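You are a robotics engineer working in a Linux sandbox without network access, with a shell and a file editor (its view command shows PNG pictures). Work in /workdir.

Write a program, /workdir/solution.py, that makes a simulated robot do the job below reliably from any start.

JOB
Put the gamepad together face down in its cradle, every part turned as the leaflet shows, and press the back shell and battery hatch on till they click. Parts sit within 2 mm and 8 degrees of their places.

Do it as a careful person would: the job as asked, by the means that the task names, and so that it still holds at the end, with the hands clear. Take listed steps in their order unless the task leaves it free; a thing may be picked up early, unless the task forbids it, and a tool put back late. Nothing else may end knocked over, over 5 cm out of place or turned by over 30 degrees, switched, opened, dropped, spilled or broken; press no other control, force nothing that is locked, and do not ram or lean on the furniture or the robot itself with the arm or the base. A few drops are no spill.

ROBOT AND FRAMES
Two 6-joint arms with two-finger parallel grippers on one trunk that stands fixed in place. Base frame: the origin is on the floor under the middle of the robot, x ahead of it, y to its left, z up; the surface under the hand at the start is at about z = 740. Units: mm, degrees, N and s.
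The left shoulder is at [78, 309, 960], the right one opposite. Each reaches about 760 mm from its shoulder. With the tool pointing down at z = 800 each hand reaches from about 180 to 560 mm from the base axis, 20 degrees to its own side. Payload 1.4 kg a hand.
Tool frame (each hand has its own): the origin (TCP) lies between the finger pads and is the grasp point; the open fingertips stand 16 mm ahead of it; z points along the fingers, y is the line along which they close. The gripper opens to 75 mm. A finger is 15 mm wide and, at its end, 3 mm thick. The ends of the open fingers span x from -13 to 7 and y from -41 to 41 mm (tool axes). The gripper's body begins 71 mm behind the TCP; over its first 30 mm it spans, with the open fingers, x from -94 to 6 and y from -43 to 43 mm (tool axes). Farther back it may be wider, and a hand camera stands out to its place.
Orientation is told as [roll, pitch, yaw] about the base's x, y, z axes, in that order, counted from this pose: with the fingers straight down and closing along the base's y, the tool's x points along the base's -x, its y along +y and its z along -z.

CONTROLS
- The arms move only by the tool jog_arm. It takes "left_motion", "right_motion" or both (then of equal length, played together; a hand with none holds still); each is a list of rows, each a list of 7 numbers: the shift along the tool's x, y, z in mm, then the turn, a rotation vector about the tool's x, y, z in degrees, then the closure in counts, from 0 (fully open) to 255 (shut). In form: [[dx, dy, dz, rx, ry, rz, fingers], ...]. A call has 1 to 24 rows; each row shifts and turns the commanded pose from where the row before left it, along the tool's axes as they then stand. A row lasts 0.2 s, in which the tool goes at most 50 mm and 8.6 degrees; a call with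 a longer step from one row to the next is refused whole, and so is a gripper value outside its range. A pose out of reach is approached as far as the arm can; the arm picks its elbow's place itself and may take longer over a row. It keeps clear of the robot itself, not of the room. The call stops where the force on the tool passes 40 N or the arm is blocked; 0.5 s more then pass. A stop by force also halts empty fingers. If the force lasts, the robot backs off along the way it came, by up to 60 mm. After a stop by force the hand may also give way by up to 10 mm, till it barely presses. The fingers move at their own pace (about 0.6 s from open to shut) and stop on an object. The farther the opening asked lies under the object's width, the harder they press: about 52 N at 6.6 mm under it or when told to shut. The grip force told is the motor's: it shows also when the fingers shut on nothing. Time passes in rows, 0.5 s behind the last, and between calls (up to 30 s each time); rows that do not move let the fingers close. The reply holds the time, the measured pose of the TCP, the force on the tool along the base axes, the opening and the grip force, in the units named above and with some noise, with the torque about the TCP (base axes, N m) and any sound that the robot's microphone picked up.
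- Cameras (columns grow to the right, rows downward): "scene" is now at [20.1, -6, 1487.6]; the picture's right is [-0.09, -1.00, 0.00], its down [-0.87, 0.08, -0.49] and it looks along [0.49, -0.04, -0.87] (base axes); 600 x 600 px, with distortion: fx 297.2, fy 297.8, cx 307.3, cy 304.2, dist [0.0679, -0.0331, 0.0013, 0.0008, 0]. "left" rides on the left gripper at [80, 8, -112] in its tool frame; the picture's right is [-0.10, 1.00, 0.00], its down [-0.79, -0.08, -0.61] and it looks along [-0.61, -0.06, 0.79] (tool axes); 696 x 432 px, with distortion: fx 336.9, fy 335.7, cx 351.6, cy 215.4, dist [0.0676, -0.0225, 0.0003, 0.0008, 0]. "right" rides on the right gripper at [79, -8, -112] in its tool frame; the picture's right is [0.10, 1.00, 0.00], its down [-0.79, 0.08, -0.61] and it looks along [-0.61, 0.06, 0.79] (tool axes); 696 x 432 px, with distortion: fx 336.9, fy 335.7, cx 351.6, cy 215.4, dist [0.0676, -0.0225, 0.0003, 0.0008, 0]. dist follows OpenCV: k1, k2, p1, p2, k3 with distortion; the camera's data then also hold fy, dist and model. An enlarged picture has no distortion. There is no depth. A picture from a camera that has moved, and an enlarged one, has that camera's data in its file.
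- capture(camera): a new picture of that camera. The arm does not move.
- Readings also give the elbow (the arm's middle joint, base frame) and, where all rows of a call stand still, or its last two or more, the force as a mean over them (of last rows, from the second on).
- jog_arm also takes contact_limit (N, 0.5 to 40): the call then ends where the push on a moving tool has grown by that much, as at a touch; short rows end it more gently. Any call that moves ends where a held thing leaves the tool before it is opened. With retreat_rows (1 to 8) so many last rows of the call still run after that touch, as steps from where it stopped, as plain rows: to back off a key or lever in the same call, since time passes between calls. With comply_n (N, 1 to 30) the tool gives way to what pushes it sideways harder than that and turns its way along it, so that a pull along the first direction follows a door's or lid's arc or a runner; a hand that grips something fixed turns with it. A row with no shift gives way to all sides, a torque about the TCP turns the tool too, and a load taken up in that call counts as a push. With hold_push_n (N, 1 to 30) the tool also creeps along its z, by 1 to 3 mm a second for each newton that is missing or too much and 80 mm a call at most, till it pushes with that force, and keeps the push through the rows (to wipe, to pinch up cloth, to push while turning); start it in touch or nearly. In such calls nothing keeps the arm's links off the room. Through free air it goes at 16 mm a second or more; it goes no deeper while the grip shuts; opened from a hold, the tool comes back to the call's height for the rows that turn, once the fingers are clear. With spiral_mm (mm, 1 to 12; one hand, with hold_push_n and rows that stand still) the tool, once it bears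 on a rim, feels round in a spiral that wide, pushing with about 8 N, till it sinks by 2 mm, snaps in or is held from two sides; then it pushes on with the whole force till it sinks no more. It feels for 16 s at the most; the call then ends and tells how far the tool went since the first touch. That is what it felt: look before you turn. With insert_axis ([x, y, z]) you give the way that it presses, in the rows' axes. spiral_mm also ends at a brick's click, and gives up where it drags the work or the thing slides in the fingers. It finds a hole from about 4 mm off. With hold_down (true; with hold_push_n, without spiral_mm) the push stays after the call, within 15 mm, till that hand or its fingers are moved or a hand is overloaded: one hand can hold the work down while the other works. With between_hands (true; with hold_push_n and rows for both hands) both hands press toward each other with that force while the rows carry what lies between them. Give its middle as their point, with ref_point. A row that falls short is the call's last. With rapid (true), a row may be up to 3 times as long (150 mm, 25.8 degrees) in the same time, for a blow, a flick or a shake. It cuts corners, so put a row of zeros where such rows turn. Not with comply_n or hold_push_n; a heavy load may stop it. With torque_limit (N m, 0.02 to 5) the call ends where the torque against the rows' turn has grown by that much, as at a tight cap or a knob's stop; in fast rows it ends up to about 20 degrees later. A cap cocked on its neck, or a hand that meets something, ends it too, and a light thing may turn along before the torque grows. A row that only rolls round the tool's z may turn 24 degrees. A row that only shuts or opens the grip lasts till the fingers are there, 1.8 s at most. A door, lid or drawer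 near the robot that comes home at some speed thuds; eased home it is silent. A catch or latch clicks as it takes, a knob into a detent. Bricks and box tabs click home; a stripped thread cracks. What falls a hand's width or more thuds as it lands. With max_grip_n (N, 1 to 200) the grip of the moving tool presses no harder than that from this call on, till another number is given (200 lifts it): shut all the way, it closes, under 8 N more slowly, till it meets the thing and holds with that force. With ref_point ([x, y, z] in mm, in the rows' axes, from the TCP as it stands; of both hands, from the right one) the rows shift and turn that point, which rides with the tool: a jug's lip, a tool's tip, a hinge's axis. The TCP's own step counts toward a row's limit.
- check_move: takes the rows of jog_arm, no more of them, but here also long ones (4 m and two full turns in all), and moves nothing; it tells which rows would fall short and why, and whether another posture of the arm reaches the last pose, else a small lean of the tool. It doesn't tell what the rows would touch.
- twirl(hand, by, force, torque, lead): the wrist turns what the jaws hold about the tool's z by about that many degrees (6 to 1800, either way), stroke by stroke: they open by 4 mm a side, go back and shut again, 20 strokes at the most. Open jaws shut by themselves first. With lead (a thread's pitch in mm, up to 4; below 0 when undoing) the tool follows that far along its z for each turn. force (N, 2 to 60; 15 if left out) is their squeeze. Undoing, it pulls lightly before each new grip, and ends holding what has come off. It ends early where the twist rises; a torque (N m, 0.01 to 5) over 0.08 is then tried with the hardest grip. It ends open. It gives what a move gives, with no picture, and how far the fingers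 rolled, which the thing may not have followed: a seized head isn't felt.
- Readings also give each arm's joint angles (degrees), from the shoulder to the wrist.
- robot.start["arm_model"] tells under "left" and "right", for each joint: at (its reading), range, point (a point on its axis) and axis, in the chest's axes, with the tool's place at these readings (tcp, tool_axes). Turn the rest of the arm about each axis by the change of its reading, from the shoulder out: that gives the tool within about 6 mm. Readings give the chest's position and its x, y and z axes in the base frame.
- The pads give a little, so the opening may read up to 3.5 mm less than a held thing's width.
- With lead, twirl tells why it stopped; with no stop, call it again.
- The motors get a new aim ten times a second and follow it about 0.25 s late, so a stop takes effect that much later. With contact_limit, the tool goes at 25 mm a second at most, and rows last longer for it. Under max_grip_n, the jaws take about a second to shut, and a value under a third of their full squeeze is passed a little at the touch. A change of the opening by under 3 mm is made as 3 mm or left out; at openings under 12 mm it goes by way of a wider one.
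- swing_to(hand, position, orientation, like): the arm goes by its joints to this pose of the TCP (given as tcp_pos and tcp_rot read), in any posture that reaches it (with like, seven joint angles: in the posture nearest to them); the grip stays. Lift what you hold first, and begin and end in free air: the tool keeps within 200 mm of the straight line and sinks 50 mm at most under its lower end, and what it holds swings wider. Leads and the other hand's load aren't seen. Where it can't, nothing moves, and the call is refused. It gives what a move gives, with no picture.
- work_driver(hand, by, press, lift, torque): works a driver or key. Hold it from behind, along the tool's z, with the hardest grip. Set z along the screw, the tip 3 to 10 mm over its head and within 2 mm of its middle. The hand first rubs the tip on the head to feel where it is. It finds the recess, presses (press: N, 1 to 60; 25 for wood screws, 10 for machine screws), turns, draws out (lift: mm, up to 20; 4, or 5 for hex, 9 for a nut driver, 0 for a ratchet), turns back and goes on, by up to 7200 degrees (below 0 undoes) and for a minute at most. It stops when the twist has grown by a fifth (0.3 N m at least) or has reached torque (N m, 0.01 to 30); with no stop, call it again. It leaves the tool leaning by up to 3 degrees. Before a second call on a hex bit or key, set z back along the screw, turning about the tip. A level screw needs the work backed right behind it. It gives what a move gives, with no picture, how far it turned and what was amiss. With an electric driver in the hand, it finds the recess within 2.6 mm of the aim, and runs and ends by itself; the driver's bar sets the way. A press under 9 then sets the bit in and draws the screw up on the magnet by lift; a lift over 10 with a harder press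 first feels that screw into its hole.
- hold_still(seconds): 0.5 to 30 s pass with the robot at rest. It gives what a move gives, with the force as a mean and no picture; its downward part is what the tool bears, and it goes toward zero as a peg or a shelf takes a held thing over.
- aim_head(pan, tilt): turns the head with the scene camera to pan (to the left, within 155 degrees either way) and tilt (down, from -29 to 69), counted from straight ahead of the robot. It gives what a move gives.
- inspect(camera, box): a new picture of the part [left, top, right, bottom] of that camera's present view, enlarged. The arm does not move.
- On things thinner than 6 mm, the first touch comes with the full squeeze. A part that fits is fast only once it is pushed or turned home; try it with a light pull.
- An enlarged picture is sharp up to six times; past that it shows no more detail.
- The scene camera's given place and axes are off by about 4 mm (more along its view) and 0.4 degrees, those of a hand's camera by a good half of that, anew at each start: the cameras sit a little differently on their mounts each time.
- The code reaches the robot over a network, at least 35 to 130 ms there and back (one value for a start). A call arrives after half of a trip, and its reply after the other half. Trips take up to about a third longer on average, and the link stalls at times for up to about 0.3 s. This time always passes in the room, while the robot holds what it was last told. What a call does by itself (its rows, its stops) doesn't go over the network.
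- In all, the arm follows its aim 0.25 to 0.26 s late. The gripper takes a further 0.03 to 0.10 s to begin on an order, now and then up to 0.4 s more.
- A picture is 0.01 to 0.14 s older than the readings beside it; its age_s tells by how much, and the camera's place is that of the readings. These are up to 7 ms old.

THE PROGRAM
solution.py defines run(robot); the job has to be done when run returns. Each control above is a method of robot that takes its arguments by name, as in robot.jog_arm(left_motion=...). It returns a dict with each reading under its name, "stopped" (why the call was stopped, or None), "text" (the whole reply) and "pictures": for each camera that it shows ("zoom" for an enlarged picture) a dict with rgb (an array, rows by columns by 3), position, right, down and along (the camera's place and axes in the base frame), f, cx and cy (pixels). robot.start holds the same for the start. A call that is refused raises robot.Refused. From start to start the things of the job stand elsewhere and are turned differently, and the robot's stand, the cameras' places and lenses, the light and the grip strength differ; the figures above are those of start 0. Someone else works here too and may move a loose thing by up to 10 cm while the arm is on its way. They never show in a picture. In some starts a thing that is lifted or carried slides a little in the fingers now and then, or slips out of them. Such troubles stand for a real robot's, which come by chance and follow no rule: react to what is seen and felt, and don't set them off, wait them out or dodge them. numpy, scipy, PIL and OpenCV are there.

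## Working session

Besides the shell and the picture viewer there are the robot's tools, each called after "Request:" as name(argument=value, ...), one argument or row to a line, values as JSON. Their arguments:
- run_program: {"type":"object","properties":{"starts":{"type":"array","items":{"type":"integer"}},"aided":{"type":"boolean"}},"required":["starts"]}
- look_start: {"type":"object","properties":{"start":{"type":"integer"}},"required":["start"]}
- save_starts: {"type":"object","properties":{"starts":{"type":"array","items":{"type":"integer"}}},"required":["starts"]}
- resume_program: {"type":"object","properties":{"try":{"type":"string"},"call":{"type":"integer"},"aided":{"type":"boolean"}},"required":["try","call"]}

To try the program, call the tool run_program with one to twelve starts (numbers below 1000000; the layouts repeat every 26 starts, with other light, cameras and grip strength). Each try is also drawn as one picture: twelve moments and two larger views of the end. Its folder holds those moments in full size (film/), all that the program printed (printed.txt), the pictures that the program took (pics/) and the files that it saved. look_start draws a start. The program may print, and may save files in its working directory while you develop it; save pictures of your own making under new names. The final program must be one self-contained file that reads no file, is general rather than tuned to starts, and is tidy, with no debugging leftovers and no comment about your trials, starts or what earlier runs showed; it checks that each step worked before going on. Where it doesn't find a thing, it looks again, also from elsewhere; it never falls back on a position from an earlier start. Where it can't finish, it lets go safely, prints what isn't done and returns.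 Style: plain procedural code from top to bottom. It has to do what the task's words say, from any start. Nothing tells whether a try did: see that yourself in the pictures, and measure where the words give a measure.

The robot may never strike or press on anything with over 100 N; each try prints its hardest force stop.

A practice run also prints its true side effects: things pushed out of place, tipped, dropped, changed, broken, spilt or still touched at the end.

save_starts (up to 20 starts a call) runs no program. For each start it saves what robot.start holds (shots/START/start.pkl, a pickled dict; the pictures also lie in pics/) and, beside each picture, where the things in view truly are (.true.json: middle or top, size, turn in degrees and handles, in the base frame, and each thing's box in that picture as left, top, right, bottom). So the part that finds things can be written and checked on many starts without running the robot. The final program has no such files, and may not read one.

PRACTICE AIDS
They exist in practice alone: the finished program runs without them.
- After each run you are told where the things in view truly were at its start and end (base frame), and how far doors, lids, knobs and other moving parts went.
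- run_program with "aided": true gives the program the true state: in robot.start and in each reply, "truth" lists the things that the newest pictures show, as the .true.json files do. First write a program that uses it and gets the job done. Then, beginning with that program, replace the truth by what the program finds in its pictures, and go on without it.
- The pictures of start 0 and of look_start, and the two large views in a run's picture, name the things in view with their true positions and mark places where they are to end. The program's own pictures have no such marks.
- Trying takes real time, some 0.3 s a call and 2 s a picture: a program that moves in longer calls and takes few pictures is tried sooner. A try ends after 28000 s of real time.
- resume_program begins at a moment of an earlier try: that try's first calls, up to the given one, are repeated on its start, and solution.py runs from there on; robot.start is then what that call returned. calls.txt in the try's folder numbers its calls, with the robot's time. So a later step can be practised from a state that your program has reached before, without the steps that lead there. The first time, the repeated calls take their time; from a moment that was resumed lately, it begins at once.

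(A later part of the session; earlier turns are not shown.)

View /workdir/runs/003_start0/pics/003_zoom.png

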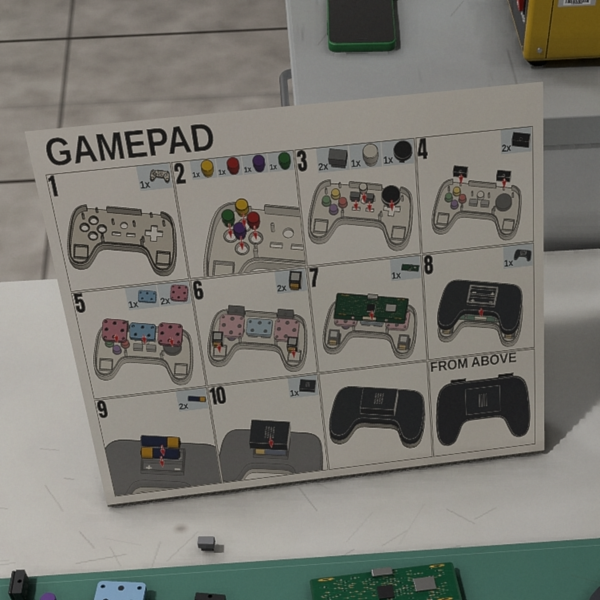

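View /workdir/runs/003_start0/pics/004_zoom.png

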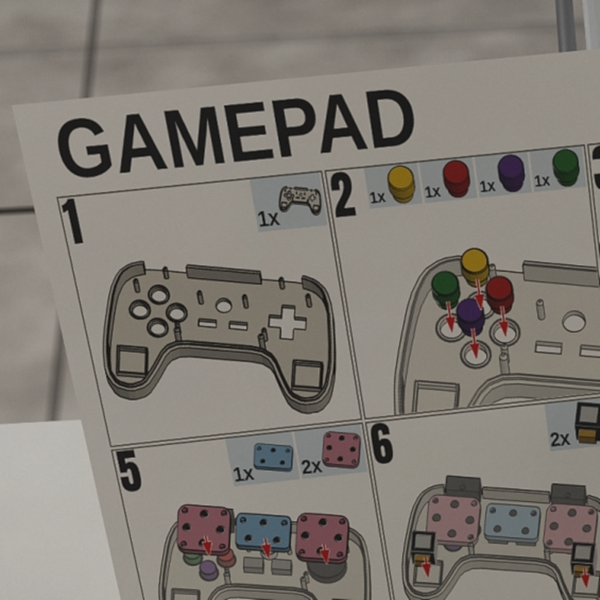

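View /workdir/runs/003_start0/pics/005_zoom.png

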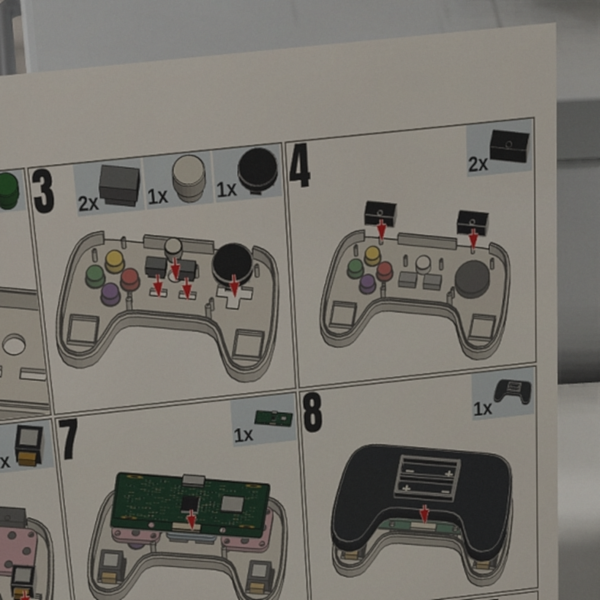

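View /workdir/runs/003_start0/pics/006_zoom.png

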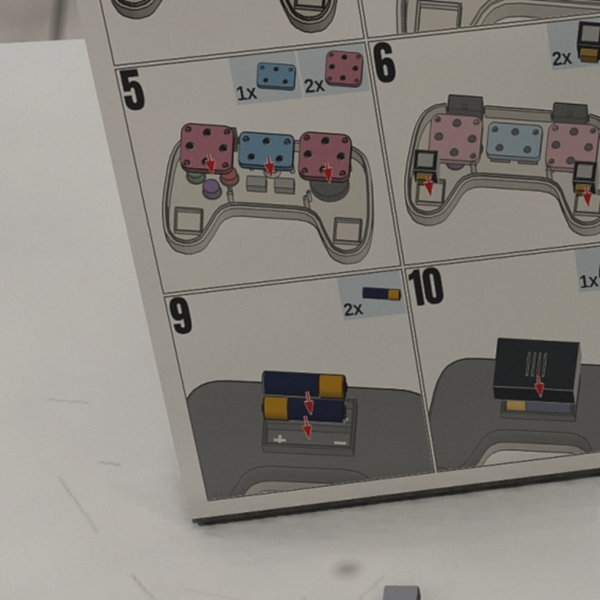

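View /workdir/runs/003_start0/pics/007_zoom.png

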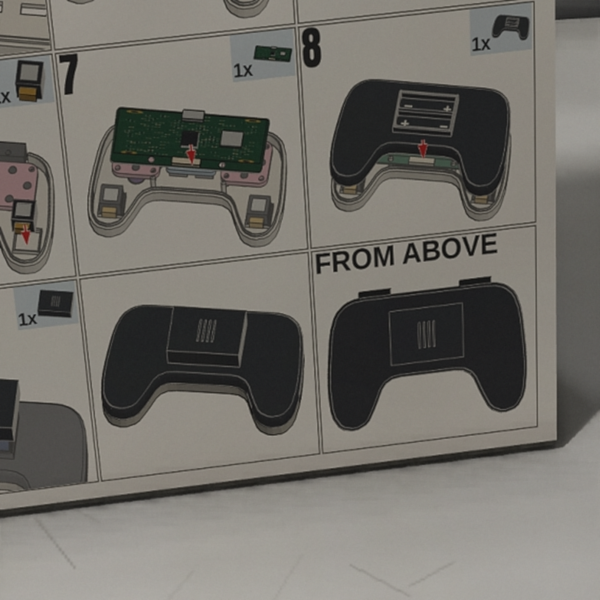

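View /workdir/runs/003_start0/pics/008_zoom.png

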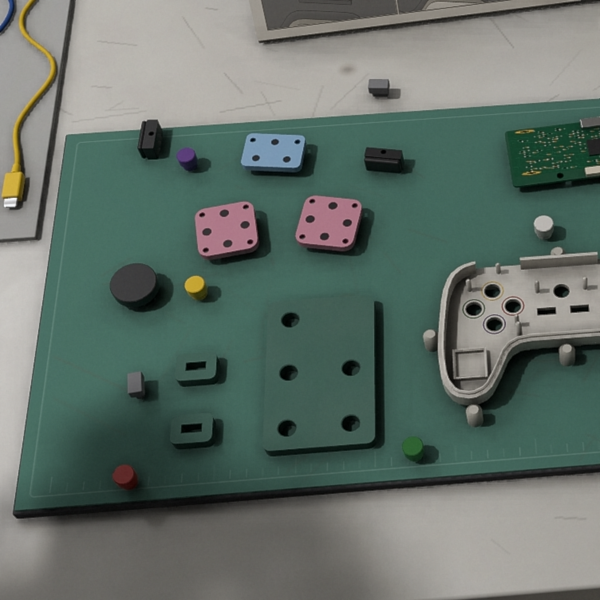

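View /workdir/runs/003_start0/pics/009_zoom.png

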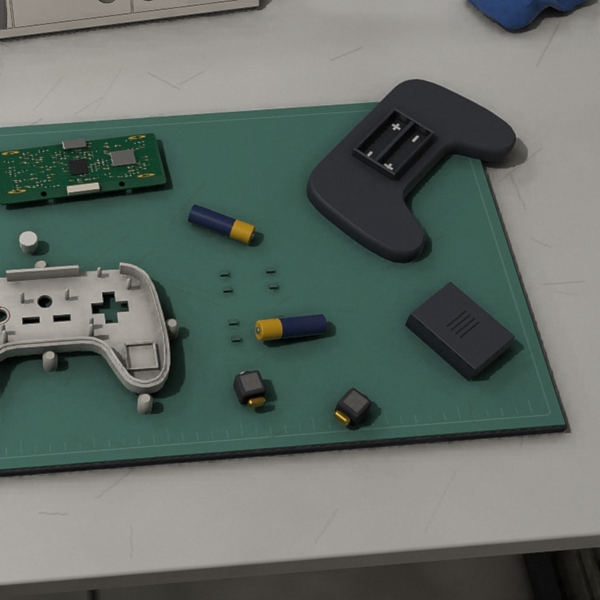

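View /workdir/runs/003_start0/pics/010_zoom.png

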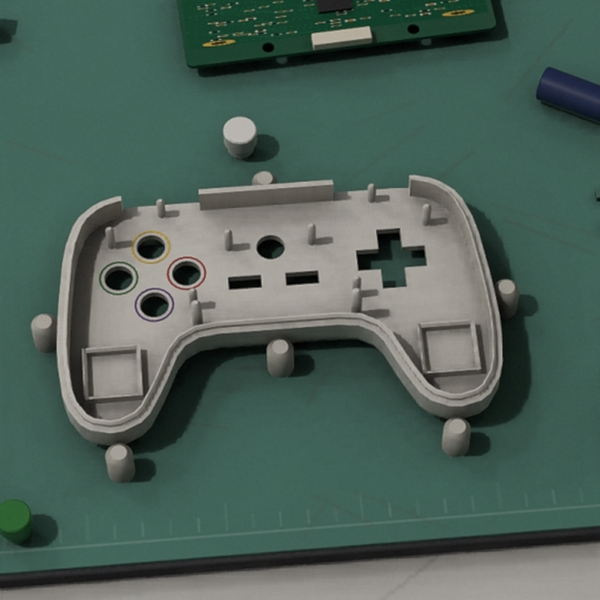

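View /workdir/runs/003_start0/film.png

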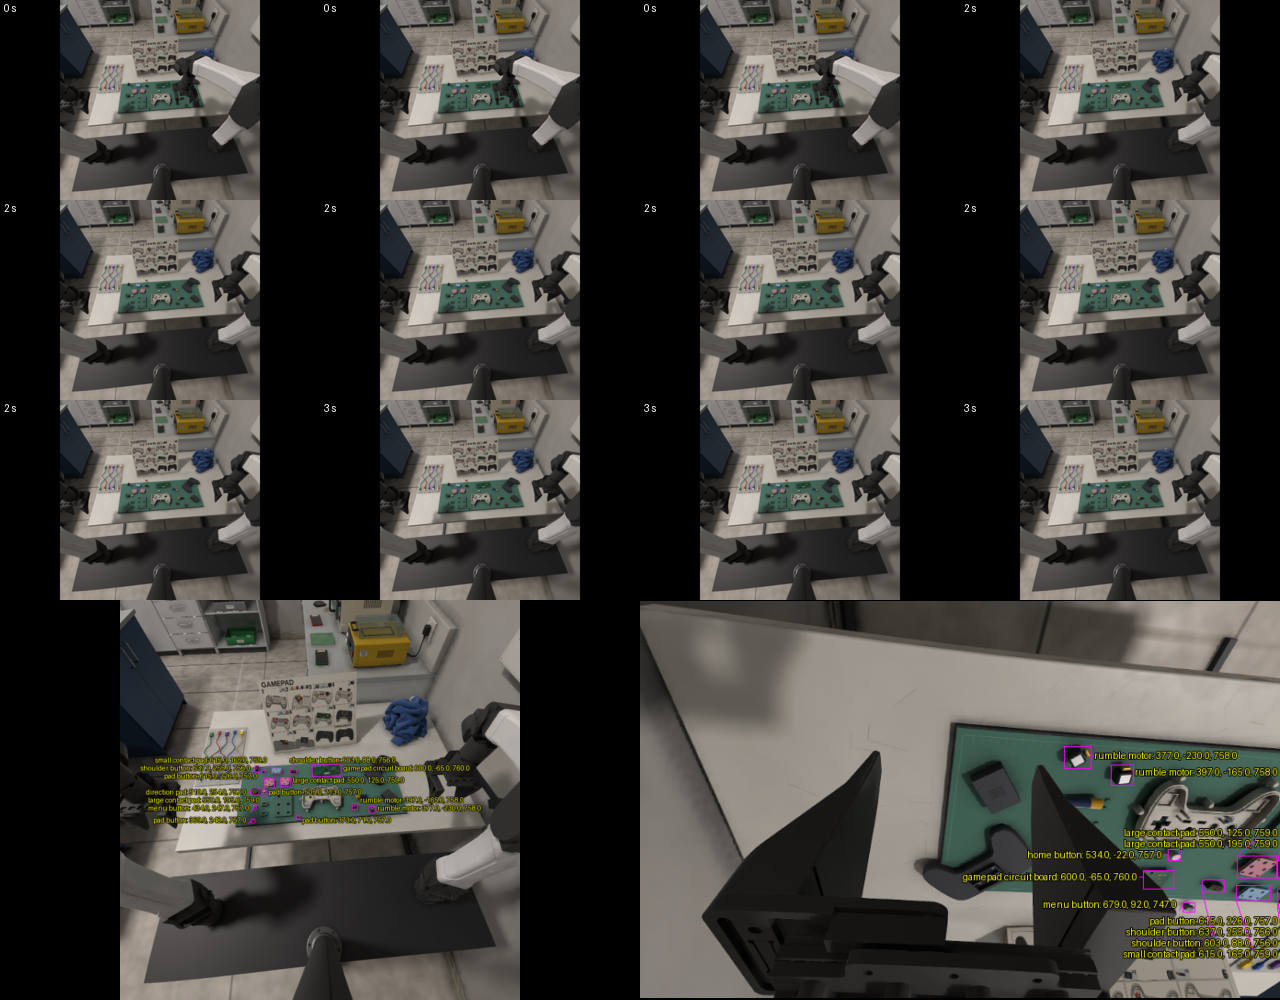

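```bash
cd /workdir && python3 - <<'EOF'
import json,pickle
for s in range(13):
    seen={}
    for c in ('scene','left','right'):
        for t in json.load(open(f'shots/{s}/pics/000_{c}.true.json'))['things']:
            seen[(t['name'],tuple(t.get('centre',t.get('top',[]))))]=t
    st=pickle.load(open(f'shots/{s}/start.pkl','rb'))
    print('START',s,st['left_tcp_pos'],st['right_tcp_pos'],st['head pan, tilt'],st['chest position'])
    for k in sorted(seen):
        t=seen[k]
        if s<4 or not any(w in k[0] for w in ('button','motor')): print('  ',t['name'],t.get('centre'),t['size'],t['yaw'],t.get('tilt'),t.get('foot_top_z'),[x for x in t if x not in('name','centre','size','yaw','tilt','foot_top_z','box')])
EOF
python3 - <<'EOF'
import cv2,pickle,numpy as np
ims=[]
for s in range(12):
    st=pickle.load(open(f'/workdir/shots/{s}/start.pkl','rb'))
    im=st['pictures']['scene']['rgb'][90:420,80:520,::-1].copy()
    cv2.putText(im,str(s),(5,25),0,0.9,(0,255,255),2)
    ims.append(im)
cv2.imwrite('/workdir/pics/m.png',np.vstack([np.hstack(ims[i*4:i*4+4]) for i in range(3)]))
EOF
```

```text
START 0 [280.7, 435.8, 966.5] [293.9, -156.0, 968.6] [-5.3, 60.8] [0.1, -0.1, 960.1]
   direction pad [510.0, 254.0, 757.0] [31.0, 30.0, 14.0] 42.0 0 [750.0, 764.0] []
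   gamepad circuit board [600.0, -65.0, 760.0] [128.0, 50.0, 6.0] -86.0 0 [757.0, 763.0] []
   home button [534.0, -22.0, 757.0] [13.0, 13.0, 14.0] 8.0 0 [750.0, 764.0] []
   large contact pad [550.0, 125.0, 759.0] [40.0, 40.0, 5.0] -102.0 0 [757.0, 762.0] []
   large contact pad [550.0, 195.0, 759.0] [40.0, 40.0, 5.0] -82.0 0 [757.0, 762.0] []
   menu button [434.0, 247.0, 757.0] [15.0, 9.0, 13.0] 6.0 0 [750.0, 763.0] []
   pad button [369.0, 248.0, 757.0] [13.0, 13.0, 14.0] 126.0 0 [750.0, 764.0] []
   pad button [373.0, 71.0, 757.0] [13.0, 13.0, 14.0] -142.0 0 [750.0, 764.0] []
   pad button [505.0, 213.0, 757.0] [13.0, 13.0, 14.0] -83.0 0 [750.0, 764.0] []
   pad button [615.0, 226.0, 757.0] [13.0, 13.0, 14.0] 110.0 0 [750.0, 764.0] []
   penlight cell [444.0, -201.0, 760.0] [50.0, 14.0, 14.0] 96.0 8 [750.0, 771.0] []
   rumble motor [377.0, -230.0, 758.0] [18.0, 25.0, 16.0] -138.0 0 [750.0, 766.0] []
   rumble motor [397.0, -165.0, 758.0] [18.0, 25.0, 16.0] -80.0 0 [750.0, 766.0] []
   shoulder button [603.0, 88.0, 756.0] [26.0, 12.0, 13.0] 79.0 0 [750.0, 763.0] []
   shoulder button [637.0, 255.0, 756.0] [26.0, 12.0, 13.0] -3.0 0 [750.0, 763.0] []
   small contact pad [615.0, 165.0, 759.0] [42.0, 29.0, 5.0] -98.0 0 [757.0, 762.0] []
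START 1 [289.8, 421.8, 966.1] [345.0, -272.7, 969.2] [-7.9, 59.5] [-0.1, -0.1, 960.1]
   direction pad [437.0, 49.0, 757.0] [31.0, 30.0, 14.0] 88.0 0 [750.0, 764.0] []
   gamepad circuit board [500.0, -65.0, 760.0] [128.0, 50.0, 6.0] -86.0 0 [757.0, 763.0] []
   home button [354.0, 84.0, 757.0] [13.0, 13.0, 14.0] 43.0 0 [750.0, 764.0] []
   large contact pad [450.0, 125.0, 759.0] [40.0, 40.0, 5.0] -102.0 0 [757.0, 762.0] []
   large contact pad [450.0, 195.0, 759.0] [40.0, 40.0, 5.0] -82.0 0 [757.0, 762.0] []
   menu button [246.0, 181.0, 747.0] [15.0, 9.0, 13.0] 64.0 0 [740.0, 753.0] []
   menu button [414.0, 251.0, 757.0] [15.0, 9.0, 13.0] -81.0 0 [750.0, 763.0] []
   pad button [246.0, 115.0, 747.0] [13.0, 13.0, 14.0] -178.0 0 [740.0, 754.0] []
   pad button [399.0, 84.0, 757.0] [13.0, 13.0, 14.0] -153.0 0 [750.0, 764.0] []
   pad button [429.0, 12.0, 757.0] [13.0, 13.0, 14.0] -105.0 0 [750.0, 764.0] []
   pad button [586.0, 118.0, 747.0] [13.0, 13.0, 14.0] 38.0 180 [740.0, 754.0] []
   rumble motor [302.0, -333.0, 758.0] [18.0, 25.0, 16.0] 5.0 0 [750.0, 766.0] []
   rumble motor [582.0, -113.0, 748.0] [18.0, 25.0, 16.0] -54.0 0 [740.0, 756.0] []
   shoulder button [383.0, 243.0, 756.0] [26.0, 12.0, 13.0] 55.0 0 [750.0, 763.0] []
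   shoulder button [484.0, 248.0, 756.0] [26.0, 12.0, 13.0] 164.0 0 [750.0, 763.0] []
   small contact pad [515.0, 165.0, 759.0] [42.0, 29.0, 5.0] -98.0 0 [757.0, 762.0] []
START 2 [295.3, 155.7, 1025.3] [315.7, -100.1, 969.8] [0.7, 62.4] [0.1, 0.1, 960.0]
   direction pad [395.0, 338.0, 757.0] [31.0, 30.0, 14.0] 22.0 0 [750.0, 764.0] []
   gamepad circuit board [500.0, 35.0, 760.0] [128.0, 50.0, 6.0] -86.0 0 [757.0, 763.0] []
   home button [464.0, 154.0, 757.0] [13.0, 13.0, 14.0] 130.0 0 [750.0, 764.0] []
   large contact pad [450.0, 225.0, 759.0] [40.0, 40.0, 5.0] -102.0 0 [757.0, 762.0] []
   large contact pad [450.0, 295.0, 759.0] [40.0, 40.0, 5.0] -82.0 0 [757.0, 762.0] []
   menu button [312.0, 352.0, 757.0] [15.0, 9.0, 13.0] 51.0 0 [750.0, 763.0] []
   menu button [457.0, 351.0, 757.0] [15.0, 9.0, 13.0] -67.0 0 [750.0, 763.0] []
   pad button [243.0, 246.0, 747.0] [13.0, 13.0, 14.0] 119.0 0 [740.0, 754.0] []
   pad button [282.0, 138.0, 757.0] [13.0, 13.0, 14.0] 91.0 0 [750.0, 764.0] []
   pad button [406.0, 256.0, 757.0] [13.0, 13.0, 14.0] -1.0 0 [750.0, 764.0] []
   pad button [430.0, 122.0, 757.0] [13.0, 13.0, 14.0] 1.0 0 [750.0, 764.0] []
   rumble motor [273.0, -152.0, 758.0] [18.0, 25.0, 16.0] 5.0 0 [750.0, 766.0] []
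   rumble motor [472.0, -148.0, 758.0] [18.0, 25.0, 16.0] 105.0 0 [750.0, 766.0] []
   shoulder button [442.0, 26.0, 756.0] [26.0, 12.0, 13.0] 80.0 0 [750.0, 763.0] []
   shoulder button [495.0, 204.0, 756.0] [26.0, 12.0, 13.0] 83.0 0 [750.0, 763.0] []
   small contact pad [515.0, 265.0, 759.0] [42.0, 29.0, 5.0] -98.0 0 [757.0, 762.0] []
START 3 [277.7, 438.8, 966.8] [344.9, -194.1, 968.6] [-7.1, 55.6] [0.2, -0.1, 960.1]
   direction pad [539.0, 266.0, 757.0] [31.0, 30.0, 14.0] 4.0 0 [750.0, 764.0] []
   gamepad circuit board [600.0, -65.0, 760.0] [128.0, 50.0, 6.0] -86.0 0 [757.0, 763.0] []
   home button [492.0, 248.0, 757.0] [13.0, 13.0, 14.0] -164.0 0 [750.0, 764.0] []
   large contact pad [550.0, 125.0, 759.0] [40.0, 40.0, 5.0] -102.0 0 [757.0, 762.0] []
   large contact pad [550.0, 195.0, 759.0] [40.0, 40.0, 5.0] -82.0 0 [757.0, 762.0] []
   menu button [417.0, 246.0, 757.0] [15.0, 9.0, 13.0] 93.0 0 [750.0, 763.0] []
   menu button [445.0, 210.0, 759.0] [15.0, 9.0, 13.0] -90.0 0 [752.0, 765.0] []
   pad button [361.0, -4.0, 757.0] [13.0, 13.0, 14.0] 169.0 0 [750.0, 764.0] []
   pad button [361.0, 226.0, 757.0] [13.0, 13.0, 14.0] 25.0 0 [750.0, 764.0] []
   pad button [457.0, 247.0, 757.0] [13.0, 13.0, 14.0] -177.0 0 [750.0, 764.0] []
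   pad button [604.0, 254.0, 757.0] [13.0, 13.0, 14.0] -22.0 0 [750.0, 764.0] []
   rumble motor [378.0, -237.0, 758.0] [18.0, 25.0, 16.0] 4.0 0 [750.0, 766.0] []
   rumble motor [428.0, -333.0, 758.0] [18.0, 25.0, 16.0] 30.0 0 [750.0, 766.0] []
   shoulder button [585.0, 34.0, 756.0] [26.0, 12.0, 13.0] -125.0 0 [750.0, 763.0] []
   shoulder button [603.0, 95.0, 756.0] [26.0, 12.0, 13.0] 111.0 0 [750.0, 763.0] []
   small contact pad [615.0, 165.0, 759.0] [42.0, 29.0, 5.0] -98.0 0 [757.0, 762.0] []
START 4 [304.0, 384.4, 968.4] [292.4, -321.4, 968.3] [-8.3, 61.6] [0.2, 0.0, 960.0]
   direction pad [577.0, 211.0, 757.0] [31.0, 30.0, 14.0] 64.0 0 [750.0, 764.0] []
   gamepad circuit board [600.0, -115.0, 760.0] [128.0, 50.0, 6.0] -86.0 0 [757.0, 763.0] []
   large contact pad [550.0, 75.0, 759.0] [40.0, 40.0, 5.0] -102.0 0 [757.0, 762.0] []
   large contact pad [550.0, 145.0, 759.0] [40.0, 40.0, 5.0] -82.0 0 [757.0, 762.0] []
   small contact pad [615.0, 115.0, 759.0] [42.0, 29.0, 5.0] -98.0 0 [757.0, 762.0] []
START 5 [346.2, 191.8, 969.1] [315.9, -103.9, 969.4] [10.2, 62.0] [0.0, -0.1, 960.0]
   direction pad [393.0, 305.0, 757.0] [31.0, 30.0, 14.0] -75.0 0 [750.0, 764.0] []
   gamepad circuit board [500.0, 35.0, 760.0] [128.0, 50.0, 6.0] -86.0 0 [757.0, 763.0] []
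   large contact pad [450.0, 225.0, 759.0] [40.0, 40.0, 5.0] -102.0 0 [757.0, 762.0] []
   large contact pad [450.0, 295.0, 759.0] [40.0, 40.0, 5.0] -82.0 0 [757.0, 762.0] []
   small contact pad [515.0, 265.0, 759.0] [42.0, 29.0, 5.0] -98.0 0 [757.0, 762.0] []
START 6 [276.9, 445.3, 1024.1] [302.2, -135.7, 1004.1] [-3.1, 59.1] [0.1, 0.2, 959.9]
   direction pad [568.0, 306.0, 757.0] [31.0, 30.0, 14.0] 63.0 0 [750.0, 764.0] []
   gamepad circuit board [550.0, -15.0, 760.0] [128.0, 50.0, 6.0] -86.0 0 [757.0, 763.0] []
   large contact pad [500.0, 175.0, 759.0] [40.0, 40.0, 5.0] -102.0 0 [757.0, 762.0] []
   large contact pad [500.0, 245.0, 759.0] [40.0, 40.0, 5.0] -82.0 0 [757.0, 762.0] []
   small contact pad [565.0, 215.0, 759.0] [42.0, 29.0, 5.0] -98.0 0 [757.0, 762.0] []
START 7 [295.6, 404.4, 966.9] [338.3, -295.2, 969.0] [-10.9, 54.2] [0.1, -0.0, 960.0]
   direction pad [488.0, 239.0, 757.0] [31.0, 30.0, 14.0] -153.0 0 [750.0, 764.0] []
   gamepad circuit board [600.0, -65.0, 760.0] [128.0, 50.0, 6.0] -86.0 0 [757.0, 763.0] []
   large contact pad [550.0, 125.0, 759.0] [40.0, 40.0, 5.0] -102.0 0 [757.0, 762.0] []
   large contact pad [550.0, 195.0, 759.0] [40.0, 40.0, 5.0] -82.0 0 [757.0, 762.0] []
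   penlight cell [450.0, -180.0, 758.0] [50.0, 14.0, 14.0] -90.0 1 [751.0, 765.0] []
   small contact pad [615.0, 165.0, 759.0] [42.0, 29.0, 5.0] -98.0 0 [757.0, 762.0] []
START 8 [244.1, 486.3, 1027.0] [261.1, -66.3, 967.7] [8.5, 62.7] [0.0, 0.0, 959.9]
   direction pad [379.0, 339.0, 757.0] [31.0, 30.0, 14.0] 151.0 0 [750.0, 764.0] []
   gamepad circuit board [500.0, 85.0, 760.0] [128.0, 50.0, 6.0] -86.0 0 [757.0, 763.0] []
   large contact pad [450.0, 275.0, 759.0] [40.0, 40.0, 5.0] -102.0 0 [757.0, 762.0] []
   large contact pad [450.0, 345.0, 759.0] [40.0, 40.0, 5.0] -82.0 0 [757.0, 762.0] []
   penlight cell [481.0, -47.0, 757.0] [50.0, 14.0, 14.0] 65.0 0 [750.0, 764.0] []
   small contact pad [515.0, 315.0, 759.0] [42.0, 29.0, 5.0] -98.0 0 [757.0, 762.0] []
START 9 [340.0, 202.2, 969.6] [315.2, -106.7, 969.2] [11.3, 58.6] [-0.1, 0.0, 960.0]
   direction pad [628.0, 401.0, 757.0] [31.0, 30.0, 14.0] 7.0 0 [750.0, 764.0] []
   gamepad circuit board [600.0, 85.0, 760.0] [128.0, 50.0, 6.0] -86.0 0 [757.0, 763.0] []
   large contact pad [550.0, 277.0, 759.0] [40.0, 40.0, 5.0] -102.0 0 [757.0, 762.0] []
   large contact pad [550.0, 345.0, 759.0] [40.0, 40.0, 5.0] -82.0 0 [757.0, 762.0] []
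   small contact pad [615.0, 315.0, 759.0] [42.0, 29.0, 5.0] -98.0 0 [757.0, 762.0] []
START 10 [269.3, 457.6, 991.6] [309.6, -119.0, 969.5] [-6.1, 58.5] [0.1, -0.0, 959.9]
   direction pad [608.0, 85.0, 757.0] [31.0, 30.0, 14.0] -113.0 0 [750.0, 764.0] []
   gamepad circuit board [650.0, -15.0, 760.0] [128.0, 50.0, 6.0] -86.0 0 [757.0, 763.0] []
   large contact pad [600.0, 175.0, 759.0] [40.0, 40.0, 5.0] -102.0 0 [757.0, 762.0] []
   large contact pad [600.0, 245.0, 759.0] [40.0, 40.0, 5.0] -82.0 0 [757.0, 762.0] []
   penlight cell [500.0, -130.0, 758.0] [50.0, 14.0, 14.0] -90.0 1 [751.0, 765.0] []
   small contact pad [665.0, 215.0, 759.0] [42.0, 29.0, 5.0] -98.0 0 [757.0, 762.0] []
START 11 [295.4, 409.1, 965.2] [326.0, -220.4, 968.7] [-6.4, 53.0] [-0.0, 0.1, 960.1]
   direction pad [441.0, 263.0, 757.0] [31.0, 30.0, 14.0] -2.0 0 [750.0, 764.0] []
   gamepad circuit board [600.0, -65.0, 760.0] [128.0, 50.0, 6.0] -86.0 0 [757.0, 763.0] []
   large contact pad [550.0, 125.0, 759.0] [40.0, 40.0, 5.0] -102.0 0 [757.0, 762.0] []
   large contact pad [550.0, 195.0, 759.0] [40.0, 40.0, 5.0] -82.0 0 [757.0, 762.0] []
   small contact pad [615.0, 165.0, 759.0] [42.0, 29.0, 5.0] -98.0 0 [757.0, 762.0] []
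START 12 [257.7, 466.1, 965.8] [257.1, -81.9, 1010.6] [4.1, 54.3] [0.1, 0.2, 960.1]
   direction pad [588.0, 186.0, 757.0] [31.0, 30.0, 14.0] -68.0 0 [750.0, 764.0] []
   gamepad circuit board [550.0, 35.0, 760.0] [128.0, 50.0, 6.0] -86.0 0 [757.0, 763.0] []
   large contact pad [500.0, 225.0, 759.0] [40.0, 40.0, 5.0] -102.0 0 [757.0, 762.0] []
   large contact pad [500.0, 295.0, 759.0] [40.0, 40.0, 5.0] -82.0 0 [757.0, 762.0] []
   small contact pad [565.0, 265.0, 759.0] [42.0, 29.0, 5.0] -98.0 0 [757.0, 762.0] []
```

View /workdir/pics/m.png

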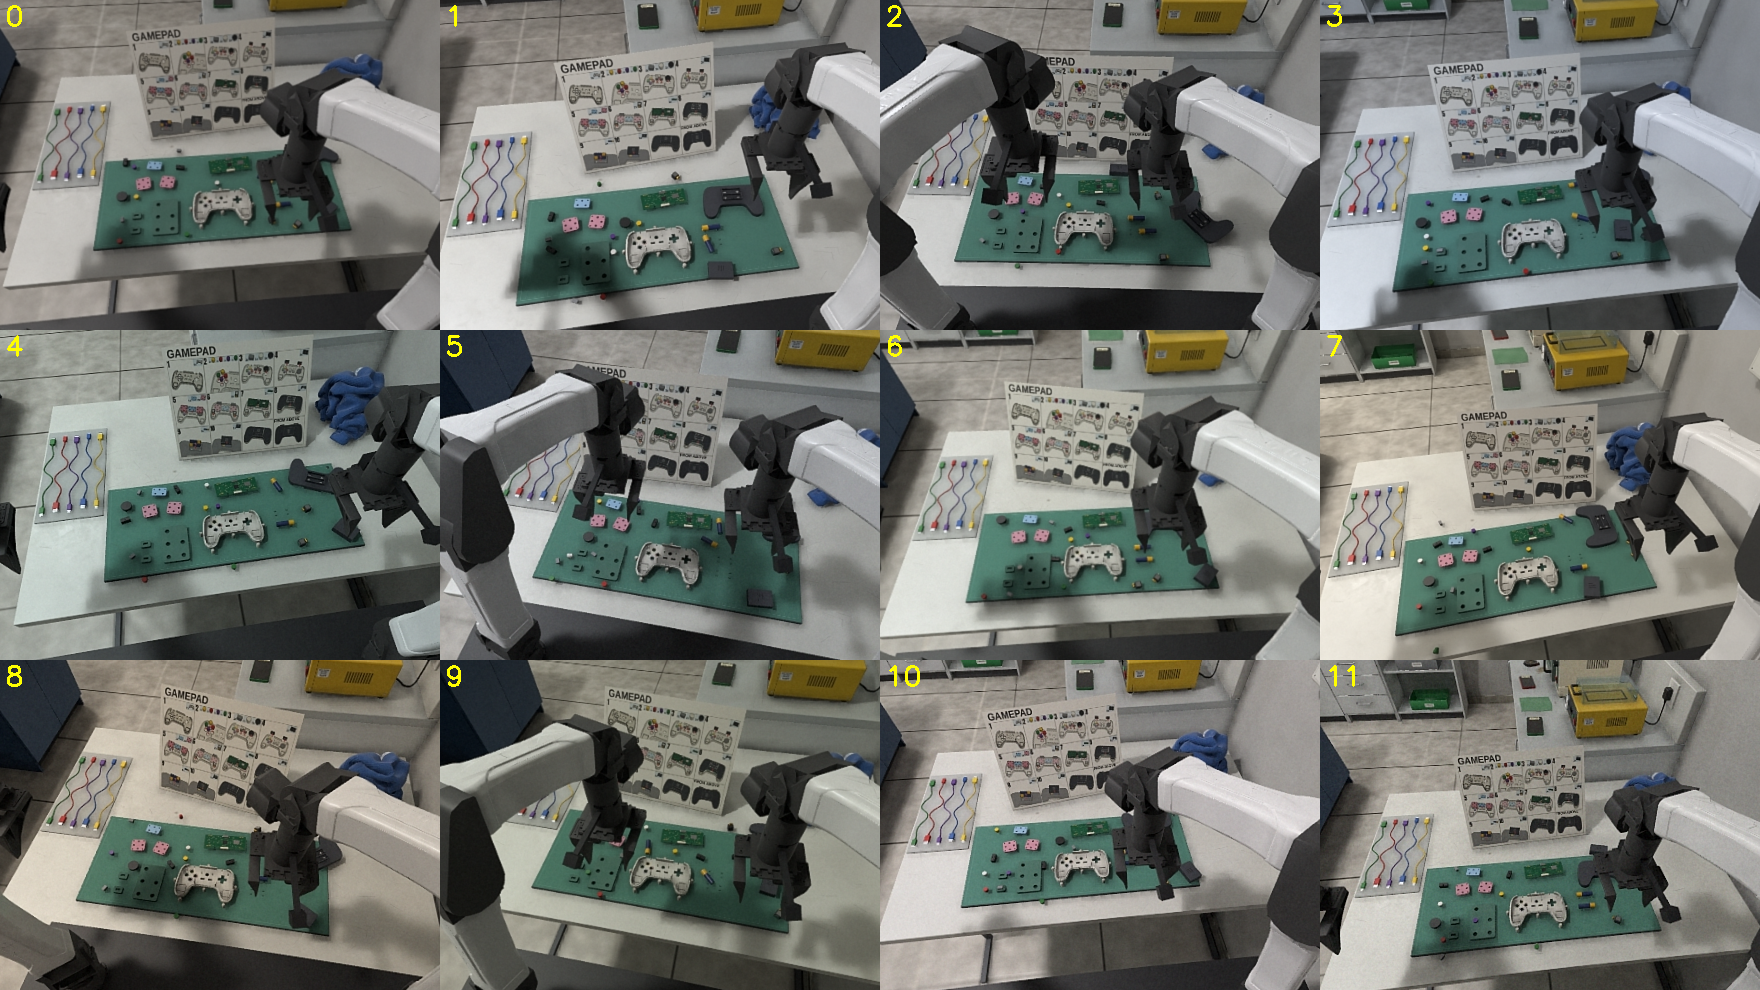

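```bash
cd /workdir && python3 - <<'EOF'
import json,pickle
for s in range(13):
    seen={}
    for c in ('scene','left','right'):
        for t in json.load(open(f'shots/{s}/pics/000_{c}.true.json'))['things']:
            seen[(t['name'],tuple(t.get('centre',t.get('top',[]))))]=t
    pcb=[t for k,t in seen.items() if 'circuit' in k[0]][0]['centre']
    dx,dy=pcb[0]-600,pcb[1]+65
    print('START',s,dx,dy,len(seen))
    out=[]
    for k in sorted(seen):
        t=seen[k]
        if 'contact' in k[0] or 'circuit' in k[0]: continue
        c=t['centre']
        out.append(f"{t['name'][:4]}({c[0]-dx:.0f},{c[1]-dy:.0f},{c[2]:.0f}|{t['yaw']:.0f}"+(f" TILT {t['tilt']}" if t['tilt'] else '')+')')
    print('   ',' '.join(out))
EOF
cat > solution.py <<'EOF'
import numpy as np, pickle
from scipy.spatial.transform import Rotation as Rot
def run(robot):
    s=robot.start
    l=np.array(s['left_tcp_pos']); r=np.array(s['right_tcp_pos'])
    dl=np.array([230,500,1000])-l; dr=np.array([230,-500,1000])-r
    f=lambda d:[[-d[0]/10,d[1]/10,-d[2]/10,0,0,0,0]]*10
    r = robot.jog_arm(left_motion=f(dl),right_motion=f(dr))
    r = robot.capture(camera='scene')
    p=r['pictures']['scene']
    import cv2
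    hsv=cv2.cvtColor(p['rgb'],cv2.COLOR_RGB2HSV)
    m=((hsv[...,0]>60)&(hsv[...,0]<95)&(hsv[...,1]>60)).astype(np.uint8)
    n,lab,st,_=cv2.connectedComponentsWithStats(m)
    i=1+np.argmax(st[1:,4]); x,y,w,h=st[i,:4]
    cx,cy=x+w/2,y+h/2
    for dx in (-80,80):
        r = robot.inspect(camera='scene', box=[int(cx+dx-85),int(cy-90),int(cx+dx+85),int(cy+80)])
EOF
```

```text
START 0 0.0 0.0 16
    dire(510,254,757|42) home(534,-22,757|8) menu(434,247,757|6) pad (369,248,757|126) pad (373,71,757|-142) pad (505,213,757|-83) pad (615,226,757|110) penl(444,-201,760|96 TILT 8) rumb(377,-230,758|-138) rumb(397,-165,758|-80) shou(603,88,756|79) shou(637,255,756|-3)
START 1 -100.0 0.0 16
    dire(537,49,757|88) home(454,84,757|43) menu(346,181,747|64) menu(514,251,757|-81) pad (346,115,747|-178) pad (499,84,757|-153) pad (529,12,757|-105) pad (686,118,747|38 TILT 180) rumb(402,-333,758|5) rumb(682,-113,748|-54) shou(483,243,756|55) shou(584,248,756|164)
START 2 -100.0 100.0 16
    dire(495,238,757|22) home(564,54,757|130) menu(412,252,757|51) menu(557,251,757|-67) pad (343,146,747|119) pad (382,38,757|91) pad (506,156,757|-1) pad (530,22,757|1) rumb(373,-252,758|5) rumb(572,-248,758|105) shou(542,-74,756|80) shou(595,104,756|83)
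START 3 0.0 0.0 16
    dire(539,266,757|4) home(492,248,757|-164) menu(417,246,757|93) menu(445,210,759|-90) pad (361,-4,757|169) pad (361,226,757|25) pad (457,247,757|-177) pad (604,254,757|-22) rumb(378,-237,758|4) rumb(428,-333,758|30) shou(585,34,756|-125) shou(603,95,756|111)
START 4 0.0 -50.0 16
    dire(577,261,757|64) home(618,22,757|178) menu(411,245,757|127) menu(623,224,757|-25) pad (343,216,747|120) pad (344,-17,747|-74) pad (536,35,757|106) pad (537,-1,757|-70) rumb(384,-212,758|16) rumb(489,-251,758|-165) shou(531,264,756|-76) shou(620,112,756|-157)
START 5 -100.0 100.0 16
    dire(493,205,757|-75) home(429,238,756|20 TILT 90) menu(407,264,757|-154) menu(443,175,757|-115) pad (356,261,757|-3) pad (364,123,757|66) pad (617,210,757|154) pad (642,98,757|-178) rumb(490,-344,758|-125) rumb(671,-229,749|59 TILT 41) shou(572,32,756|-12) shou(609,87,756|10)
START 6 -50.0 50.0 16
    dire(618,256,757|63) home(445,180,757|-112) menu(366,199,757|58) menu(599,97,757|60) pad (364,267,757|-128) pad (378,53,757|37) pad (530,35,757|85) pad (541,-16,757|-12) rumb(371,-150,758|-171) rumb(387,-207,758|-132) shou(467,80,756|84) shou(570,45,756|-68)
START 7 0.0 0.0 16
    dire(488,239,757|-153) home(561,266,757|-144) menu(448,176,757|164) menu(706,215,747|20) pad (298,218,746|73 TILT 90) pad (416,261,757|-6) pad (540,-48,757|139) penl(450,-180,758|-90 TILT 1) rumb(464,-354,758|-160) rumb(513,-356,758|-142) shou(567,74,756|-76) shou(614,220,756|116)
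START 8 -100.0 150.0 16
    dire(479,189,757|151) home(563,43,757|148) menu(398,247,757|157) menu(638,244,757|83) pad (348,32,747|-6) pad (512,265,757|150) pad (525,43,757|114) penl(581,-197,757|65) rumb(479,-303,758|-148) rumb(664,-159,754|-117 TILT 29) shou(500,82,756|-133) shou(533,-91,756|114)
START 9 0.0 150.0 16
    dire(628,251,757|7) home(615,51,757|117) menu(498,99,757|4 TILT 18) menu(651,205,757|-4) pad (363,120,757|114) pad (424,175,757|-29) pad (460,253,757|75) pad (542,-54,757|-178) rumb(400,-354,758|62) rumb(674,-206,752|-74 TILT 90) shou(538,-130,756|-108) shou(560,-232,756|-76)
START 10 50.0 50.0 16
    dire(558,35,757|-113) home(454,261,757|61) menu(400,210,759|-90) menu(526,-8,757|20) pad (348,91,747|70) pad (449,190,757|114) pad (623,242,757|177) penl(450,-180,758|-90 TILT 1) rumb(372,-274,758|-41) rumb(511,-248,758|18) shou(468,86,756|178) shou(511,241,756|172)
START 11 0.0 0.0 16
    dire(441,263,757|-2) home(503,256,757|18) menu(343,237,747|-35) menu(634,221,757|29) pad (342,-18,747|156) pad (387,235,757|134) pad (435,150,758|-90) pad (518,75,757|-155) rumb(397,-257,758|149) rumb(480,-253,758|60) shou(574,255,756|-92) shou(594,50,756|-18)
START 12 -50.0 100.0 16
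    dire(638,86,757|-68) home(550,262,757|-59) menu(625,264,757|169) menu(694,27,747|-108) pad (372,11,757|-159) pad (386,192,757|-156 TILT 8) pad (491,187,757|-123) pad (640,223,757|118) rumb(373,-185,758|-19) rumb(448,-361,758|160) shou(565,66,756|140) shou(603,228,756|-36)
```

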